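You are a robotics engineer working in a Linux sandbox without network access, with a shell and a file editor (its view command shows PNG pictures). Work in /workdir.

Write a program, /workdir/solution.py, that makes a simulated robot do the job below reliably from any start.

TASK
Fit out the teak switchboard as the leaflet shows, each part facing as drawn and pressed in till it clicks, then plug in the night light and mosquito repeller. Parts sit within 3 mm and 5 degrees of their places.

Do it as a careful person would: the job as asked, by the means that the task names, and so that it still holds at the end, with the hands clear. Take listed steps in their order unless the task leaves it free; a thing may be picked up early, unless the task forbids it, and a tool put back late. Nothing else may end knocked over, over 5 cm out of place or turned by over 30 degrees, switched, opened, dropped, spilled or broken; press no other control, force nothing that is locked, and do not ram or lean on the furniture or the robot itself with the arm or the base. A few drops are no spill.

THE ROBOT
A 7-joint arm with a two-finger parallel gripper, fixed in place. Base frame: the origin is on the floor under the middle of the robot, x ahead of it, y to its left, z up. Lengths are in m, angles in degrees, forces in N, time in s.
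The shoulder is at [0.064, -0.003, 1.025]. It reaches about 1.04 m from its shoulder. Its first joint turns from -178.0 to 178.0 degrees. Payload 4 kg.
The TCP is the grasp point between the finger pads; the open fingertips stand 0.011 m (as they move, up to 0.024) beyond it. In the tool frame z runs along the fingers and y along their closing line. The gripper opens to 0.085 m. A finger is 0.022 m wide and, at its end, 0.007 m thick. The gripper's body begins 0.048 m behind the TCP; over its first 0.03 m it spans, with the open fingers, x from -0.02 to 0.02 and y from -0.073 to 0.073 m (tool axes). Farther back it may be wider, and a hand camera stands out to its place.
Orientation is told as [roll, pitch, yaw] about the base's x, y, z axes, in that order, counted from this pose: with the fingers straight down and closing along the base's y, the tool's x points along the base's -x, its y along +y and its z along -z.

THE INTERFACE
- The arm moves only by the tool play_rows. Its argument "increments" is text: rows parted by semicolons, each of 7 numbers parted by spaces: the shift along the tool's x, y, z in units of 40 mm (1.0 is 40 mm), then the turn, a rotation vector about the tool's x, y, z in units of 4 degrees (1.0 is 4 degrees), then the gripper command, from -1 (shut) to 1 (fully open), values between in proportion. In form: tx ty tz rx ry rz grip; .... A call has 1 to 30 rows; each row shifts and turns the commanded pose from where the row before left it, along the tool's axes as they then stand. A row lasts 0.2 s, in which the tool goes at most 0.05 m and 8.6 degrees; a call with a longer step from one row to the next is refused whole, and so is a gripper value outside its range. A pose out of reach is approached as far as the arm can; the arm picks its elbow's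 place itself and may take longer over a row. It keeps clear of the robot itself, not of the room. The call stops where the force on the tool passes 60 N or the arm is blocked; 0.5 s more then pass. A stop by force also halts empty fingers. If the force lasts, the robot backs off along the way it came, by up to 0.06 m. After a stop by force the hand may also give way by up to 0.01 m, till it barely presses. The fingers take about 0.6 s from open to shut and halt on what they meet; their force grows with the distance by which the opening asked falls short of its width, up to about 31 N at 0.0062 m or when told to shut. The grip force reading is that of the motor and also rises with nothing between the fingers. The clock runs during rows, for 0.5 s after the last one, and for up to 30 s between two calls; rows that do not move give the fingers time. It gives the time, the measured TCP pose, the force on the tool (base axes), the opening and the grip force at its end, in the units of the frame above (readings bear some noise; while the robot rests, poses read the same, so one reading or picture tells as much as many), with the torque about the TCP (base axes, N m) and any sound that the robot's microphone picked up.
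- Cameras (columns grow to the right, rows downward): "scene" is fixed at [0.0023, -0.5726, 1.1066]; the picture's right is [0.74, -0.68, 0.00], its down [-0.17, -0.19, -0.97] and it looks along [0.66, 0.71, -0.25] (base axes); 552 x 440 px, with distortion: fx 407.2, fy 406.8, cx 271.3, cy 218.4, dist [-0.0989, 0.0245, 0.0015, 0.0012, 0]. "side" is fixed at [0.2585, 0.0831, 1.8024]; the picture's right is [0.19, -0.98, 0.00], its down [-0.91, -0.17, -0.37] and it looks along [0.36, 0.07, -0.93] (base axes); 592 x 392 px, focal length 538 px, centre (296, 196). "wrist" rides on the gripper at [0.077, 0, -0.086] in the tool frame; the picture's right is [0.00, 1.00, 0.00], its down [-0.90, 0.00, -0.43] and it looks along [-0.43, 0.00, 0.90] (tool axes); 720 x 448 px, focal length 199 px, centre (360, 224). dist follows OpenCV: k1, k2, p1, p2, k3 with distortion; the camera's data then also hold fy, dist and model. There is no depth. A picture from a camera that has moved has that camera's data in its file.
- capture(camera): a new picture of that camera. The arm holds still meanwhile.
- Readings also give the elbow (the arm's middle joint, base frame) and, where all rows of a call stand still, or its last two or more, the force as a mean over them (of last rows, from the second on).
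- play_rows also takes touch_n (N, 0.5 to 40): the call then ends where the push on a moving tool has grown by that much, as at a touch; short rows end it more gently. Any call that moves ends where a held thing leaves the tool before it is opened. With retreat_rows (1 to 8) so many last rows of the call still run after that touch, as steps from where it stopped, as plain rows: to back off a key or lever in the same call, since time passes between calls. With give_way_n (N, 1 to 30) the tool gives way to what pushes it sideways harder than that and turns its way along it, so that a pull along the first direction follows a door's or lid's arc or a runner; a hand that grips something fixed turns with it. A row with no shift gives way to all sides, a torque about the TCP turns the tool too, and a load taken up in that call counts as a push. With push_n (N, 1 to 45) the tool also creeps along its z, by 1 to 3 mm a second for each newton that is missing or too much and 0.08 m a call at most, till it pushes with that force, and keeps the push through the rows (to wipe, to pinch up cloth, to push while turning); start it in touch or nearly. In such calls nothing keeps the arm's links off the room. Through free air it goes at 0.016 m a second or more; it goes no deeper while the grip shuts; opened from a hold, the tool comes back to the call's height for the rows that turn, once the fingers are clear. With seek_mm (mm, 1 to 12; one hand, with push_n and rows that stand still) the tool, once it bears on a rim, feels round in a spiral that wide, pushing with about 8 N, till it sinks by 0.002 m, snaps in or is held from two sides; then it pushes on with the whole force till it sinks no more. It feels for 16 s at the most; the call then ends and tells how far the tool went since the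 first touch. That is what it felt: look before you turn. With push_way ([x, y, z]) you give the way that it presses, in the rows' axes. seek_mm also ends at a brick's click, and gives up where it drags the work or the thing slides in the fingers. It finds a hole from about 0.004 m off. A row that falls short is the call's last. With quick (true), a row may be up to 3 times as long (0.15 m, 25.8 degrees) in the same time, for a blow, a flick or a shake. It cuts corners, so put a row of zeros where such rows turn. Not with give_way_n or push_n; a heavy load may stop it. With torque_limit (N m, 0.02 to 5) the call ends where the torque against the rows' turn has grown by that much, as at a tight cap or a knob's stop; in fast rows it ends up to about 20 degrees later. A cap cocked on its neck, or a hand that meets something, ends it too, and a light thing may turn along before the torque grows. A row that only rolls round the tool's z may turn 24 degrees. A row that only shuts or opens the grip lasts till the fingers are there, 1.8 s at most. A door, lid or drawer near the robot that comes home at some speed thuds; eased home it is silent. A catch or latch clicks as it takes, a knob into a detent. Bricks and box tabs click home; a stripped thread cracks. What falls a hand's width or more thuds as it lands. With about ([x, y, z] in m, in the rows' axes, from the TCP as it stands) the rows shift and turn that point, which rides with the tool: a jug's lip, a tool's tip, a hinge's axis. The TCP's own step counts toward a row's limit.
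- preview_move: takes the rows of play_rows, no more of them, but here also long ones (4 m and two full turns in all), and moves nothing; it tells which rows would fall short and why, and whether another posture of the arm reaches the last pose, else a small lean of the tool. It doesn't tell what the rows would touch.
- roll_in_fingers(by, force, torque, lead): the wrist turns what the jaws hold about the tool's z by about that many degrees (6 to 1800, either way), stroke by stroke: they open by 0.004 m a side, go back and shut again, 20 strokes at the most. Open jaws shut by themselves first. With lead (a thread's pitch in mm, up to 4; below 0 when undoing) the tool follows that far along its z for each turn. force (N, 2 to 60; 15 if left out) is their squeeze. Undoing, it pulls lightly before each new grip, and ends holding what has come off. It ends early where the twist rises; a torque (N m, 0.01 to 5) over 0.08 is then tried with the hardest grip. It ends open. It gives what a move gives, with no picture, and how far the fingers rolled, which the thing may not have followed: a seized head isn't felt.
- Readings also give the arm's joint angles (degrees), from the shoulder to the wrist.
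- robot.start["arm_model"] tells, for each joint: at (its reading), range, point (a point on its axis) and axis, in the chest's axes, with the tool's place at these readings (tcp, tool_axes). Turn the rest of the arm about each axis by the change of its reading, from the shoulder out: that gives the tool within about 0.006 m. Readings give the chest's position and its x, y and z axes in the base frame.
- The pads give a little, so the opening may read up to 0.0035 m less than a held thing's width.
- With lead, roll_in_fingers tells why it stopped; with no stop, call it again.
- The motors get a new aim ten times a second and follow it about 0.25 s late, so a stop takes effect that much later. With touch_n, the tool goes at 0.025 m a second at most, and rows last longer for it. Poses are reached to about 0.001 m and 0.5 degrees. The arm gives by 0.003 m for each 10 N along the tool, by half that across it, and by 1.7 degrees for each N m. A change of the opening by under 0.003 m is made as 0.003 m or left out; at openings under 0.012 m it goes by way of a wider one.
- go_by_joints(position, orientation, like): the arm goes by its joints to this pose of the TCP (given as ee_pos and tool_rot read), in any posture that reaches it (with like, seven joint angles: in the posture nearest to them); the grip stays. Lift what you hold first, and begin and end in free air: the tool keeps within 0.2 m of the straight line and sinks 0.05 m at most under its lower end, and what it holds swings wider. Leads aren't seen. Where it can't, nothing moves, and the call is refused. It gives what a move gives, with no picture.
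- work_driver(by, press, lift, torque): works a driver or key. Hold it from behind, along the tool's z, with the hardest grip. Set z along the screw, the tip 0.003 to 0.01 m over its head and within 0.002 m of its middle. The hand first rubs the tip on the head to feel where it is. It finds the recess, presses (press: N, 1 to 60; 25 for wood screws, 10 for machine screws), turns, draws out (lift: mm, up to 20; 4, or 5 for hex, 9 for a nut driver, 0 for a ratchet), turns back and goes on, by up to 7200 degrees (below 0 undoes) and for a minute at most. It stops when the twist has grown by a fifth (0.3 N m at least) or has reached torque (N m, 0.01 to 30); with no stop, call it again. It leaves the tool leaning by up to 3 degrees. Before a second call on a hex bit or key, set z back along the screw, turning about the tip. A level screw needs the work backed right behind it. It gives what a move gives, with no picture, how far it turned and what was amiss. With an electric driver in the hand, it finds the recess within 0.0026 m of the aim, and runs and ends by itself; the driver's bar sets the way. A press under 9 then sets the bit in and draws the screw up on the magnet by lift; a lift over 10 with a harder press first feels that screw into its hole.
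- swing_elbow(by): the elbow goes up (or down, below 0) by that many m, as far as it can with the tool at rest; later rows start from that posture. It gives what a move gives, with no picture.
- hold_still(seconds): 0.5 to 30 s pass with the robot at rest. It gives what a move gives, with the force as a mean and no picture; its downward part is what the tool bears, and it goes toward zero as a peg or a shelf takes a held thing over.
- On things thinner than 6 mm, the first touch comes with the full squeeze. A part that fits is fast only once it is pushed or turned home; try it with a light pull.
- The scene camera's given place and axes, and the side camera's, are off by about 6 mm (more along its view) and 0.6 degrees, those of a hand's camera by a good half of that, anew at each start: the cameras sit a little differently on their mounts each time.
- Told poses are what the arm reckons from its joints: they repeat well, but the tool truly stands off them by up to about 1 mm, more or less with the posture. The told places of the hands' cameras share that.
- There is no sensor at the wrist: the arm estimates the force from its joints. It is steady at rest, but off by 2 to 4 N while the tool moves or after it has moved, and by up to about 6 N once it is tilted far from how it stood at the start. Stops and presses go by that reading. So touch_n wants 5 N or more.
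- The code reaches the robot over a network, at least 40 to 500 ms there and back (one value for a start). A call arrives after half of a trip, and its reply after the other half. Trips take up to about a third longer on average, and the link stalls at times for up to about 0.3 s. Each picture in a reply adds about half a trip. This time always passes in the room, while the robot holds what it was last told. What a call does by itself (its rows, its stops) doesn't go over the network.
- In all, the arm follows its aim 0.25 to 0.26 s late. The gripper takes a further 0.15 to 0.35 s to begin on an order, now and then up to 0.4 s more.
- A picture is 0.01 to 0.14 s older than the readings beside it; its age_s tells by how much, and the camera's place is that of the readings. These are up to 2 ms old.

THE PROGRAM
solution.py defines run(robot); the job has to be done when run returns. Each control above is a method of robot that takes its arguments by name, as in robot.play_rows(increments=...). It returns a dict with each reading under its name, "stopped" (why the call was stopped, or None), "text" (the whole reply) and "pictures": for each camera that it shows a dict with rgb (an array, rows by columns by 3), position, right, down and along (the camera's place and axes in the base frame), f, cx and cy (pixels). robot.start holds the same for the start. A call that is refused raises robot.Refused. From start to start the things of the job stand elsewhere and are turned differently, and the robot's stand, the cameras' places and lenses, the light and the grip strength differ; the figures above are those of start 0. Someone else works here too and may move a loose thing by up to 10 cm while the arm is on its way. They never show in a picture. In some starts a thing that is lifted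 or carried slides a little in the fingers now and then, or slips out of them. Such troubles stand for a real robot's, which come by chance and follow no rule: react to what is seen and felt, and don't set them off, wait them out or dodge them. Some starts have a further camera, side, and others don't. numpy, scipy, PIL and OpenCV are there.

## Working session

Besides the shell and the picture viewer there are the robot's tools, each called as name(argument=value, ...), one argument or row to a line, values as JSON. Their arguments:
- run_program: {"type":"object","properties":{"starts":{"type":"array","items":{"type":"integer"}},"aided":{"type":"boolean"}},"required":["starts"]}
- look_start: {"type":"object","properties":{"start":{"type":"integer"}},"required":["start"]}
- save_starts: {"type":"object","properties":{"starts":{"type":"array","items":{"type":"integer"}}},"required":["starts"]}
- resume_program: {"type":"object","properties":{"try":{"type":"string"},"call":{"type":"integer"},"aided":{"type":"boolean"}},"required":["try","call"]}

Start 0 reads:
time_s: 0.0
ee_pos: [0.3234, 0.3273, 1.0092]
tool_rot: [0.1, -0.1, -0.1]
contact_force: [0.0, 0.0, 0.0]
wrist_torque: [0.0, 0.0, 0.0]
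opening: 0.0853
finger_force: 0.0
joint angles: [50.4, 17.2, -0.8, 92.9, 0.3, 69.8, 128.7]
elbow: [0.1439, 0.0921, 1.427]
chest position: [-0.0001, 0.0001, 1.0248]
chest axes: [[1.0, 0.0, 0.0], [0.0, 1.0, 0.0], [0.0, 0.0, 1.0]]
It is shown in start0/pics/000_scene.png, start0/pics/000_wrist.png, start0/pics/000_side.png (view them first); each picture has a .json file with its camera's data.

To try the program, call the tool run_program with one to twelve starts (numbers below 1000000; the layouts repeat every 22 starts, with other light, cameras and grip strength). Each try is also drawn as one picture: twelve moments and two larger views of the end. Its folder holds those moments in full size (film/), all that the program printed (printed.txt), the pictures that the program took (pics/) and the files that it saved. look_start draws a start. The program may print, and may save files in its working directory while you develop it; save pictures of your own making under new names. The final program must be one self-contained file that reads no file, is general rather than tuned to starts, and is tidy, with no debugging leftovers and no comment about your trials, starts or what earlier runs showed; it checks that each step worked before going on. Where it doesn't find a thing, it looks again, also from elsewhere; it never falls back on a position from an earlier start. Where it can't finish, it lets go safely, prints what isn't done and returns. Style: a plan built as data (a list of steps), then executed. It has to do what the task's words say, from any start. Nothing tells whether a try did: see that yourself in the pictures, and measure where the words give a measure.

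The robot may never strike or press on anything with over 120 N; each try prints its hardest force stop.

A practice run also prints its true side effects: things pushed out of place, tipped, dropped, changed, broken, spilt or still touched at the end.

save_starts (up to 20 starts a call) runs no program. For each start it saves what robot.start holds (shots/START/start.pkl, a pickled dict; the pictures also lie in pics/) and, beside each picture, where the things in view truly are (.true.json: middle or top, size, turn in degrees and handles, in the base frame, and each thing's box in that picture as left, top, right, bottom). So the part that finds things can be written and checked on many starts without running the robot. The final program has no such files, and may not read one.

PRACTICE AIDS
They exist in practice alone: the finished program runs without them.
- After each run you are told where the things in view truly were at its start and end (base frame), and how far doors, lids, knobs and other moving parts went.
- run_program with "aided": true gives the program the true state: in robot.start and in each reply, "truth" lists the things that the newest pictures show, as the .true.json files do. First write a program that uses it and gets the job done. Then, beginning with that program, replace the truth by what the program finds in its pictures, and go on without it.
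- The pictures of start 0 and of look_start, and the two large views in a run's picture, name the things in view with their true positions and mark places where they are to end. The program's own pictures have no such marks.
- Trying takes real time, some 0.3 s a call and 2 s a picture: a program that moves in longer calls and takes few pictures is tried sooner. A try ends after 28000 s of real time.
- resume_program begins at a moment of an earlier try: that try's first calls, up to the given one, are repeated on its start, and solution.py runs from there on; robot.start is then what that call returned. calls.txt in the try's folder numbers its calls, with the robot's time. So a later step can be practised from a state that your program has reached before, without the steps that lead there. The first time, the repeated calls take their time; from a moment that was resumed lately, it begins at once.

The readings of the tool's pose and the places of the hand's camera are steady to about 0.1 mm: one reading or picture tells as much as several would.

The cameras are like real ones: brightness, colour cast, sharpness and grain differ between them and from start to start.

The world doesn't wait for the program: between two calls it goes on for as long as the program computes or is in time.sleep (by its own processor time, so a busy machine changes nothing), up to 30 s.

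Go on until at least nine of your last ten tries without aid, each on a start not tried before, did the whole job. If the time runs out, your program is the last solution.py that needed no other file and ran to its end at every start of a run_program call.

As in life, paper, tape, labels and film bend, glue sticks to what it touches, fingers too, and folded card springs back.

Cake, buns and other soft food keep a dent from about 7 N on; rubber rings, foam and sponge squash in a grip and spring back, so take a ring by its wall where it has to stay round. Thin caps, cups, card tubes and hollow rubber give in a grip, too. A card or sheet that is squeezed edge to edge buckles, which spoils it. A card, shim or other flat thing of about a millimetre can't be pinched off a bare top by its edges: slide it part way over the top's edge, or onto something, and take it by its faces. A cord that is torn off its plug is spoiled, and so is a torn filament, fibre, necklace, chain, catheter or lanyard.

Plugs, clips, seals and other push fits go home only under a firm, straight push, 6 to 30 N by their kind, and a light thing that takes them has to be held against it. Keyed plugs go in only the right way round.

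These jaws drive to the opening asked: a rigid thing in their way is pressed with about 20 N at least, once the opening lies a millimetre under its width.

```bash
cd /workdir; ls -laR . | head -50; for f in start0/pics/*.json; do echo $f; cat $f; echo; done; nproc; free -g; python3 -V
```

```text
.:
total 16
drwxr-xr-x  4 agent agent 4096 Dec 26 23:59 .
drwxr-xr-x 22 root  root  4096 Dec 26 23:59 ..
drwxr-xr-x  2 agent agent 4096 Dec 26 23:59 pics
drwxr-xr-x  3 agent agent 4096 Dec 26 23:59 start0

./pics:
total 8
drwxr-xr-x 2 agent agent 4096 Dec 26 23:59 .
drwxr-xr-x 4 agent agent 4096 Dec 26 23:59 ..

./start0:
total 12
drwxr-xr-x 3 agent agent 4096 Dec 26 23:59 .
drwxr-xr-x 4 agent agent 4096 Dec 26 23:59 ..
drwxr-xr-x 2 agent agent 4096 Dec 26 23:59 pics

./start0/pics:
total 1380
drwxr-xr-x 2 agent agent   4096 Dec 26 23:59 .
drwxr-xr-x 3 agent agent   4096 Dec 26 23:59 ..
-rw-r--r-- 1 agent agent    275 Jan  1  1970 000_scene.json
-rw-r--r-- 1 agent agent 428994 Jan  1  1970 000_scene.png
-rw-r--r-- 1 agent agent    196 Jan  1  1970 000_side.json
-rw-r--r-- 1 agent agent 446452 Jan  1  1970 000_side.png
-rw-r--r-- 1 agent agent    195 Jan  1  1970 000_wrist.json
-rw-r--r-- 1 agent agent 513529 Jan  1  1970 000_wrist.png
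start0/pics/000_scene.json
{"position": [0.0023, -0.5726, 1.1066], "right": [0.7353, -0.6778, 0.0], "down": [-0.1728, -0.1874, -0.967], "along": [0.6554, 0.711, -0.2549], "f": 407.2, "cx": 271.3, "cy": 218.4, "fy": 406.8, "dist": [-0.0989, 0.0245, 0.0015, 0.0012, 0], "model": "radial", "age_s": 0.086}
start0/pics/000_side.json
{"position": [0.2585, 0.0831, 1.8024], "right": [0.1874, -0.9823, 0.0], "down": [-0.9119, -0.174, -0.3716], "along": [0.365, 0.0696, -0.9284], "f": 538.5, "cx": 296.0, "cy": 196.0, "age_s": 0.066}
start0/pics/000_wrist.json
{"position": [0.2472, 0.3267, 1.0954], "right": [0.0008, 1.0, 0.0008], "down": [0.9021, -0.0011, 0.4314], "along": [0.4314, 0.0004, -0.9021], "f": 199.0, "cx": 360.0, "cy": 224.0, "age_s": 0.028}
2
               total        used        free      shared  buff/cache   available
Mem:               3           0           3           0           0           3
Swap:              0           0           0
Python 3.13.15
```

View /workdir/start0/pics/000_scene.png

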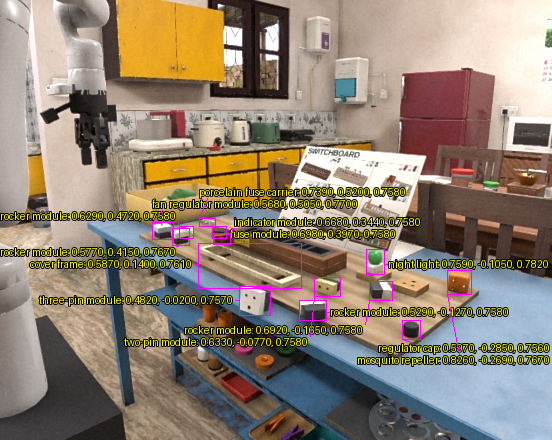

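View /workdir/start0/pics/000_wrist.png

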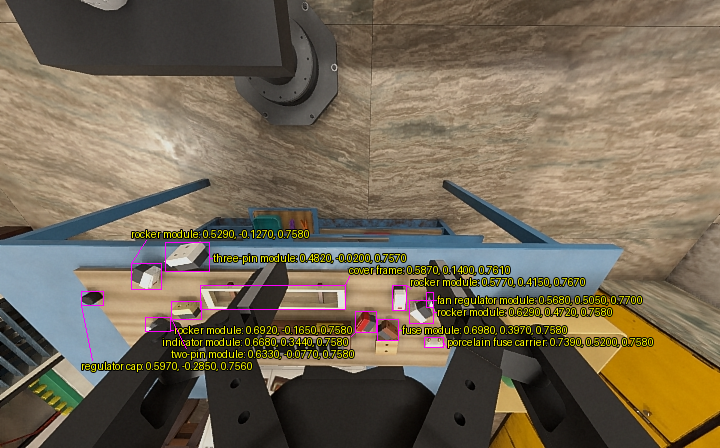

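View /workdir/start0/pics/000_side.png

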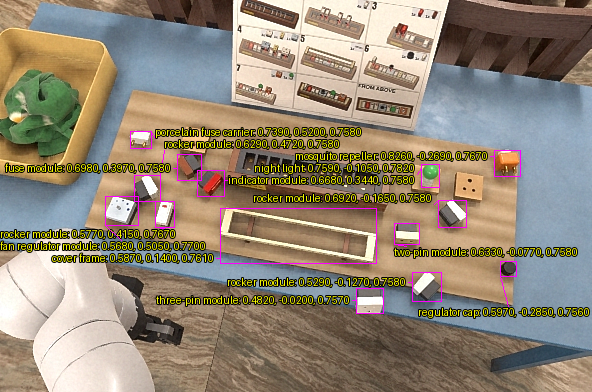

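save_starts(
  starts=[0,1,2,3,4,5,6,7,8,9,10],
)

```text
shots/0: start.pkl, pics/000_scene.true.json, pics/000_wrist.true.json, pics/000_side.true.json
shots/1: start.pkl, pics/000_scene.true.json, pics/000_wrist.true.json, pics/000_side.true.json
shots/2: start.pkl, pics/000_scene.true.json, pics/000_wrist.true.json, pics/000_side.true.json
shots/3: start.pkl, pics/000_scene.true.json, pics/000_wrist.true.json, pics/000_side.true.json
shots/4: start.pkl, pics/000_scene.true.json, pics/000_wrist.true.json, pics/000_side.true.json
shots/5: start.pkl, pics/000_scene.true.json, pics/000_wrist.true.json, pics/000_side.true.json
shots/6: start.pkl, pics/000_scene.true.json, pics/000_wrist.true.json, pics/000_side.true.json
shots/7: start.pkl, pics/000_scene.true.json, pics/000_wrist.true.json, pics/000_side.true.json
shots/8: start.pkl, pics/000_scene.true.json, pics/000_wrist.true.json, pics/000_side.true.json
shots/9: start.pkl, pics/000_scene.true.json, pics/000_wrist.true.json, pics/000_side.true.json
shots/10: start.pkl, pics/000_scene.true.json, pics/000_wrist.true.json, pics/000_side.true.json
```

save_starts(
  starts=[11,12,13,14,15,16,17,18,19,20,21],
)

```text
shots/11: start.pkl, pics/000_scene.true.json, pics/000_wrist.true.json, pics/000_side.true.json
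shots/12: start.pkl, pics/000_scene.true.json, pics/000_wrist.true.json, pics/000_side.true.json
shots/13: start.pkl, pics/000_scene.true.json, pics/000_wrist.true.json, pics/000_side.true.json
shots/14: start.pkl, pics/000_scene.true.json, pics/000_wrist.true.json, pics/000_side.true.json
shots/15: start.pkl, pics/000_scene.true.json, pics/000_wrist.true.json, pics/000_side.true.json
shots/16: start.pkl, pics/000_scene.true.json, pics/000_wrist.true.json, pics/000_side.true.json
shots/17: start.pkl, pics/000_scene.true.json, pics/000_wrist.true.json, pics/000_side.true.json
shots/18: start.pkl, pics/000_scene.true.json, pics/000_wrist.true.json, pics/000_side.true.json
shots/19: start.pkl, pics/000_scene.true.json, pics/000_wrist.true.json, pics/000_side.true.json
shots/20: start.pkl, pics/000_scene.true.json, pics/000_wrist.true.json, pics/000_side.true.json
shots/21: start.pkl, pics/000_scene.true.json, pics/000_wrist.true.json, pics/000_side.true.json
```

```bash
cd /workdir; ls shots/0/pics; cat shots/0/pics/000_side.true.json; echo; python3 -c "
import pickle
s=pickle.load(open('shots/0/start.pkl','rb'))
for k,v in s.items():
    if k=='pictures':
        for c,p in v.items(): print(c,{a:(b if a!='rgb' else b.shape) for a,b in p.items()})
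    else: print(k,v)
"; pip list 2>/dev/null
```

```text
000_scene.json
000_scene.png
000_scene.true.json
000_side.json
000_side.png
000_side.true.json
000_wrist.json
000_wrist.png
000_wrist.true.json
{"time_s": 0.0, "things": [{"name": "rocker module", "centre": [0.577, 0.415, 0.767], "size": [0.023, 0.045, 0.04], "yaw": -90.0, "tilt": 0, "foot_top_z": [0.747, 0.787], "box": [155, 201, 174, 227]}, {"name": "rocker module", "centre": [0.629, 0.472, 0.758], "size": [0.023, 0.045, 0.04], "yaw": 129.0, "tilt": 90, "foot_top_z": [0.747, 0.77], "box": [134, 175, 160, 201]}, {"name": "rocker module", "centre": [0.529, -0.127, 0.758], "size": [0.023, 0.045, 0.04], "yaw": -148.0, "tilt": 90, "foot_top_z": [0.747, 0.77], "box": [412, 272, 441, 301]}, {"name": "rocker module", "centre": [0.692, -0.165, 0.758], "size": [0.023, 0.045, 0.04], "yaw": 134.0, "tilt": 90, "foot_top_z": [0.747, 0.77], "box": [438, 200, 466, 227]}, {"name": "fuse module", "centre": [0.698, 0.397, 0.758], "size": [0.023, 0.045, 0.036], "yaw": -46.0, "tilt": 85, "foot_top_z": [0.745, 0.771], "box": [177, 154, 201, 180]}, {"name": "indicator module", "centre": [0.668, 0.344, 0.758], "size": [0.023, 0.045, 0.038], "yaw": 64.0, "tilt": 85, "foot_top_z": [0.745, 0.771], "box": [197, 170, 224, 196]}, {"name": "fan regulator module", "centre": [0.568, 0.505, 0.77], "size": [0.047, 0.045, 0.047], "yaw": -96.0, "tilt": 0, "foot_top_z": [0.747, 0.794], "box": [105, 196, 138, 225]}, {"name": "two-pin module", "centre": [0.633, -0.077, 0.758], "size": [0.023, 0.045, 0.036], "yaw": 7.0, "tilt": 85, "foot_top_z": [0.745, 0.771], "box": [394, 223, 419, 244]}, {"name": "three-pin module", "centre": [0.482, -0.02, 0.757], "size": [0.047, 0.045, 0.036], "yaw": 102.0, "tilt": 79, "foot_top_z": [0.731, 0.782], "box": [356, 288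, 383, 313]}, {"name": "cover frame", "centre": [0.587, 0.14, 0.761], "size": [0.312, 0.059, 0.012], "yaw": -90.0, "tilt": 0, "foot_top_z": [0.755, 0.767], "box": [220, 208, 376, 263]}, {"name": "porcelain fuse carrier", "centre": [0.739, 0.52, 0.758], "size": [0.021, 0.042, 0.038], "yaw": 1.0, "tilt": 102, "foot_top_z": [0.744, 0.772], "box": [130, 131, 151, 148]}, {"name": "regulator cap", "centre": [0.597, -0.285, 0.756], "size": [0.026, 0.026, 0.018], "yaw": -176.0, "tilt": 0, "foot_top_z": [0.747, 0.765], "box": [500, 261, 516, 276]}, {"name": "night light", "centre": [0.759, -0.105, 0.782], "size": [0.033, 0.04, 0.066], "yaw": -90.0, "tilt": 0, "foot_top_z": [0.749, 0.814], "box": [421, 164, 439, 187]}, {"name": "mosquito repeller", "centre": [0.826, -0.269, 0.767], "size": [0.04, 0.042, 0.05], "yaw": 14.0, "tilt": 90, "foot_top_z": [0.747, 0.787], "box": [494, 150, 520, 176]}]}
stopped None
text time_s: 0.0
ee_pos: [0.3234, 0.3273, 1.0092]
tool_rot: [0.1, -0.1, -0.1]
contact_force: [0.0, 0.0, 0.0]
wrist_torque: [0.0, 0.0, 0.0]
opening: 0.0853
finger_force: 0.0
joint angles: [50.4, 17.2, -0.8, 92.9, 0.3, 69.8, 128.7]
elbow: [0.1439, 0.0921, 1.427]
chest position: [-0.0001, 0.0001, 1.0248]
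chest axes: [[1.0, 0.0, 0.0], [0.0, 1.0, 0.0], [0.0, 0.0, 1.0]]
time_s 0.0
ee_pos [0.3234, 0.3273, 1.0092]
tool_rot [0.1, -0.1, -0.1]
contact_force [0.0, 0.0, 0.0]
wrist_torque [0.0, 0.0, 0.0]
opening 0.0853
finger_force 0.0
joint angles [50.4, 17.2, -0.8, 92.9, 0.3, 69.8, 128.7]
elbow [0.1439, 0.0921, 1.427]
chest position [-0.0001, 0.0001, 1.0248]
chest axes [[1.0, 0.0, 0.0], [0.0, 1.0, 0.0], [0.0, 0.0, 1.0]]
scene {'position': array([ 0.0023, -0.5726,  1.1066]), 'right': array([ 0.7353, -0.6778,  0.    ]), 'down': array([-0.1728, -0.1874, -0.967 ]), 'along': array([ 0.6554,  0.711 , -0.2549]), 'f': 407.2, 'cx': 271.3, 'cy': 218.4, 'fy': 406.8, 'dist': array([-0.0989,  0.0245,  0.0015,  0.0012,  0.    ]), 'model': 'radial', 'age_s': 0.086, 'rgb': (440, 552, 3)}
wrist {'position': array([0.2472, 0.3267, 1.0954]), 'right': array([8.e-04, 1.e+00, 8.e-04]), 'down': array([ 0.9021, -0.0011,  0.4314]), 'along': array([ 4.314e-01,  4.000e-04, -9.021e-01]), 'f': 199.0, 'cx': 360.0, 'cy': 224.0, 'age_s': 0.028, 'rgb': (448, 720, 3)}
side {'position': array([0.2585, 0.0831, 1.8024]), 'right': array([ 0.1874, -0.9823,  0.    ]), 'down': array([-0.9119, -0.174 , -0.3716]), 'along': array([ 0.365 ,  0.0696, -0.9284]), 'f': 538.5, 'cx': 296.0, 'cy': 196.0, 'age_s': 0.066, 'rgb': (392, 592, 3)}
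arm_model {'at': [50.39, 17.22, -0.82, 92.89, 0.27, 69.79, 128.67], 'range': [[-175.0, 175.0], [-126.0, 126.0], [-175.0, 175.0], [2.0, 145.0], [-175.0, 175.0], [-117.0, 117.0], [-175.0, 175.0]], 'point': [[0.06, 0.0, -0.1284], [0.0641, -0.0034, 0.0], [0.1088, 0.0405, 0.2009], [0.1435, 0.0925, 0.4019], [0.261, 0.2491, 0.3303], [0.3231, 0.3268, 0.2938], [0.3232, 0.3272, 0.1264]], 'axis': [[0.0, 0.0, 1.0], [-0.7704, 0.6376, 0.0], [-0.1888, -0.2281, -0.9552], [-0.779, 0.627, 0.0043], [-0.5876, -0.7324, 0.3439], [-0.78, 0.6257, -0.0001], [-0.0011, -0.0012, 1.0]], 'slides': [False, False, False, False, False, False, False], 'tcp': [0.3234, 0.3273, -0.0157], 'tool_axes': [[-1.0, 0.0012, -0.0011], [0.0012, 1.0, 0.0012], [0.0011, 0.0012, -1.0]]}
```

```bash
cd /workdir; mkdir -p v; python3 -c "
from PIL import Image
for c in ['side','scene','wrist']:
    im=Image.open(f'shots/0/pics/000_{c}.png'); im.resize((im.width*3,im.height*3),Image.LANCZOS).save(f'v/{c}.png')
"; python3 -c "
import numpy, scipy, cv2, PIL; print(numpy.__version__, scipy.__version__, cv2.__version__, PIL.__version__)
for m in ['matplotlib','torch','sklearn','numba','mujoco','skimage']:
    try: __import__(m); print(m,'ok')
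    except Exception as e: print(m,'no')
"; which gcc g++ cc clang
```

```text
2.3.5 1.16.1 4.12.0 12.3.0
matplotlib no
torch no
sklearn no
numba no
mujoco ok
skimage nowhich: no gcc in (/usr/local/sbin:/usr/local/bin:/usr/sbin:/usr/bin:/sbin:/bin)
which: no g++ in (/usr/local/sbin:/usr/local/bin:/usr/sbin:/usr/bin:/sbin:/bin)
which: no cc in (/usr/local/sbin:/usr/local/bin:/usr/sbin:/usr/bin:/sbin:/bin)
which: no clang in (/usr/local/sbin:/usr/local/bin:/usr/sbin:/usr/bin:/sbin:/bin)
```

View /workdir/v/side.png

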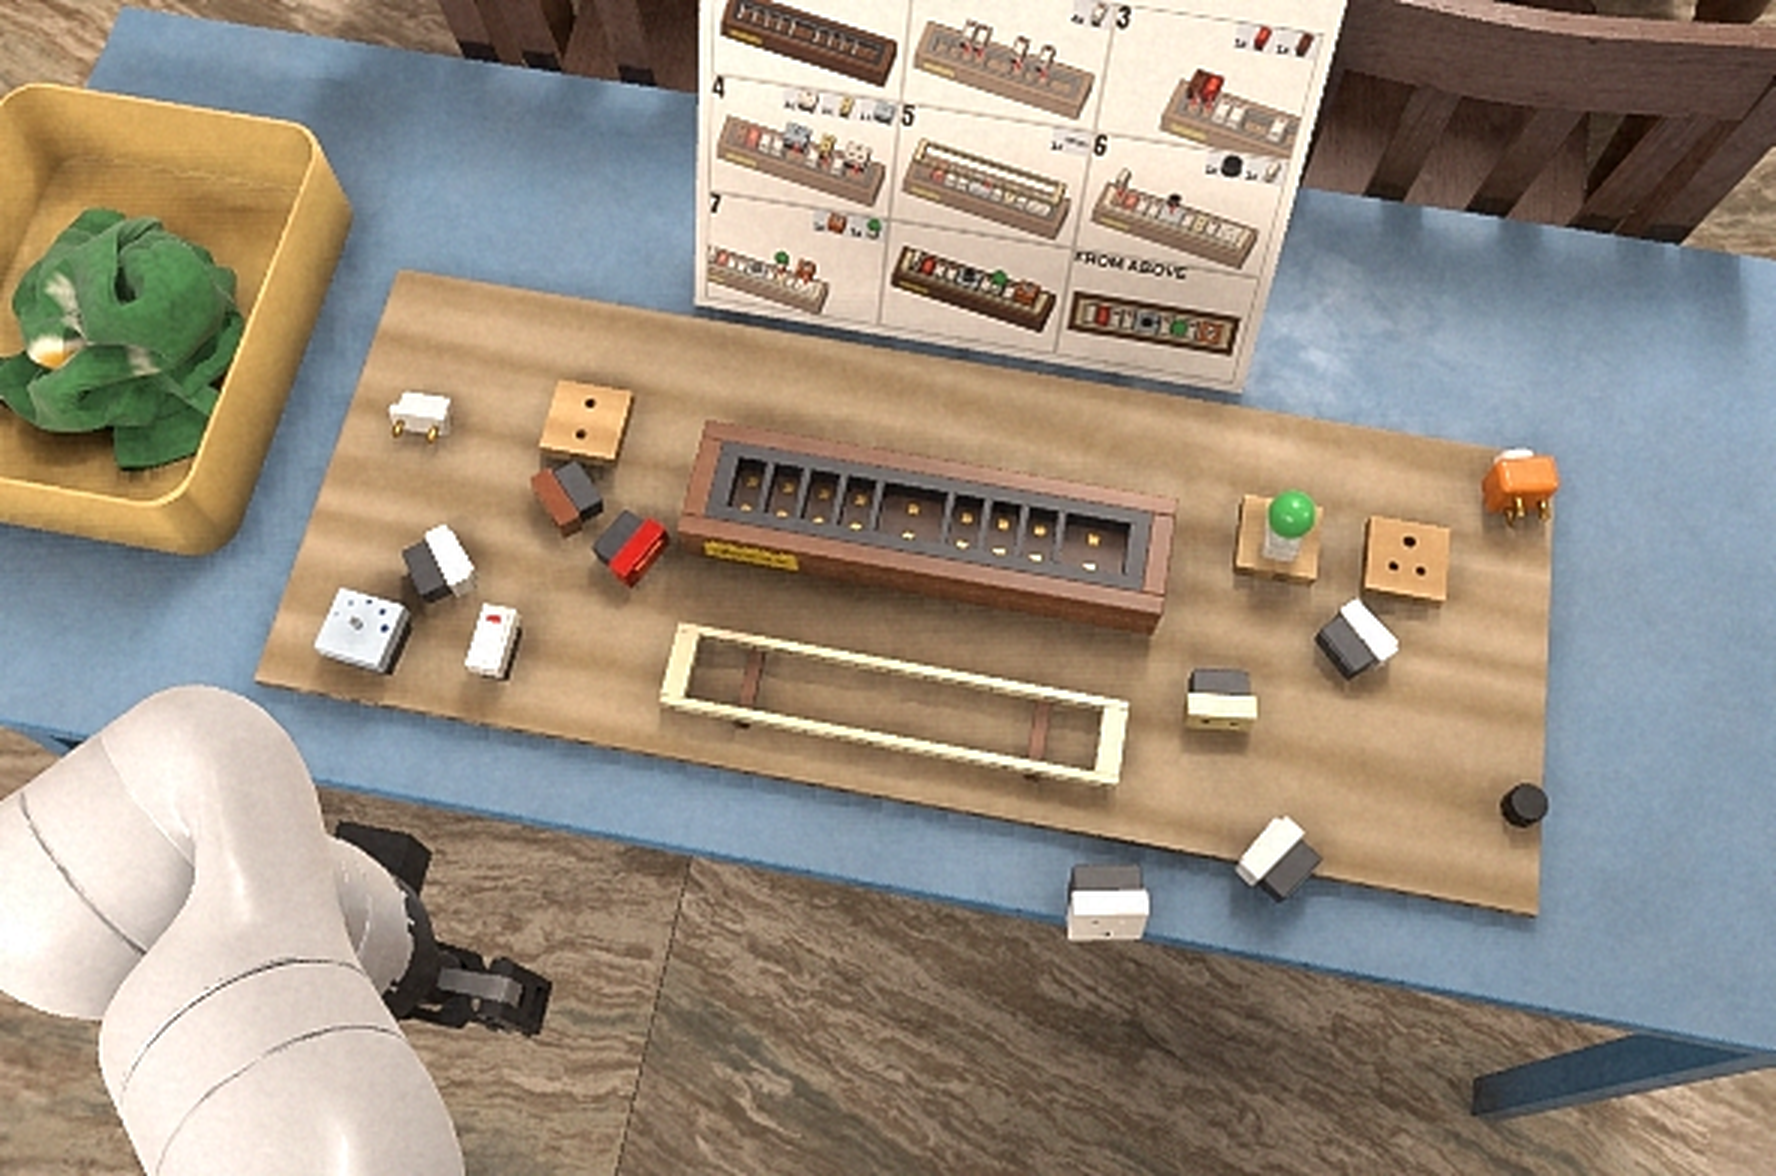

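View /workdir/v/scene.png

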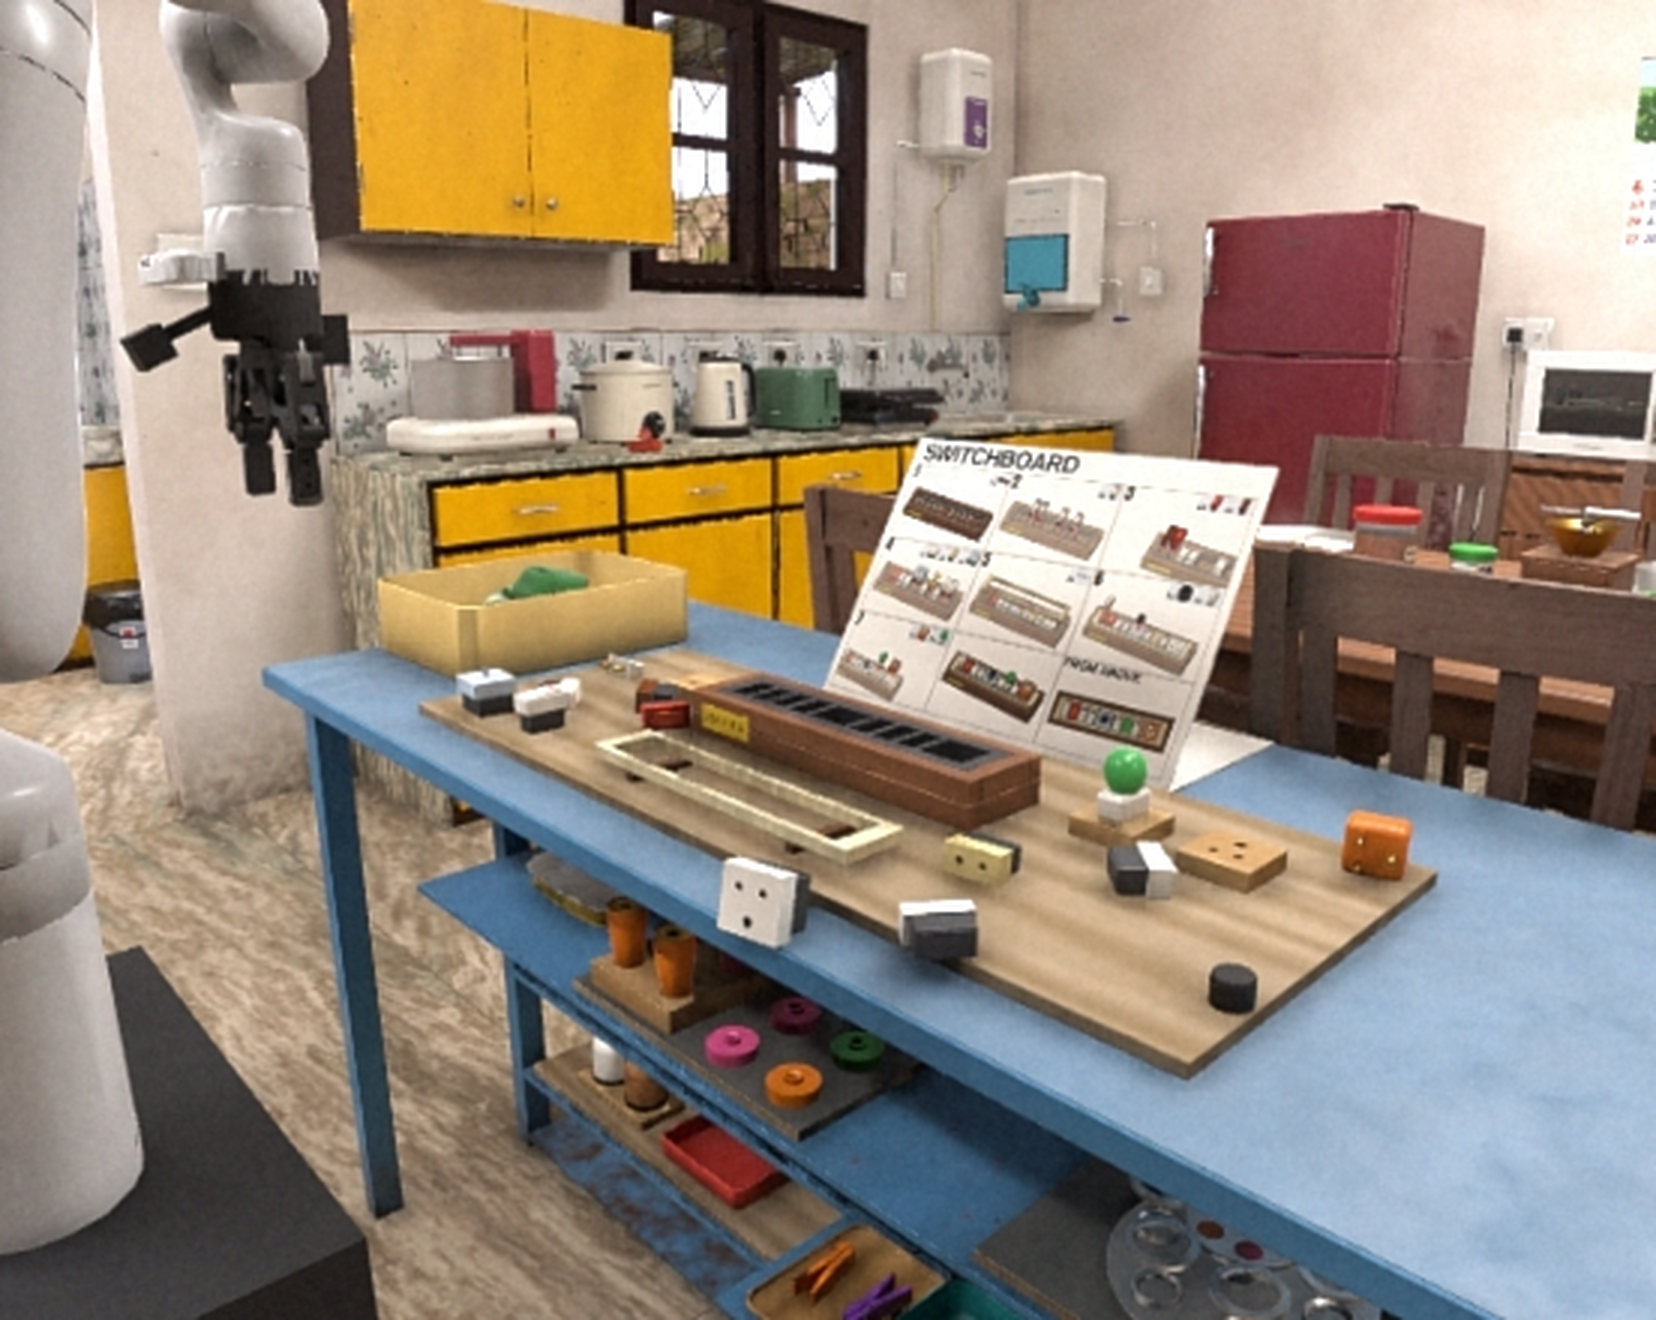

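```bash
cd /workdir; python3 -c "
from PIL import Image
import os
for g in range(4):
    W=Image.new('RGB',(592*3,392*2))
    for i in range(6):
        s=g*6+i
        p=f'shots/{s}/pics/000_side.png'
        if os.path.exists(p): 
            im=Image.open(p); print(s,im.size); W.paste(im,((i%3)*592,(i//3)*392))
    W.save(f'v/sides{g}.png')
"
```

```text
0 (592, 392)
1 (592, 392)
2 (592, 392)
3 (592, 392)
4 (592, 392)
5 (592, 392)
6 (592, 392)
7 (592, 392)
8 (592, 392)
9 (592, 392)
10 (592, 392)
11 (592, 392)
12 (592, 392)
13 (592, 392)
14 (592, 392)
15 (592, 392)
16 (592, 392)
17 (592, 392)
18 (592, 392)
19 (592, 392)
20 (592, 392)
21 (592, 392)
```

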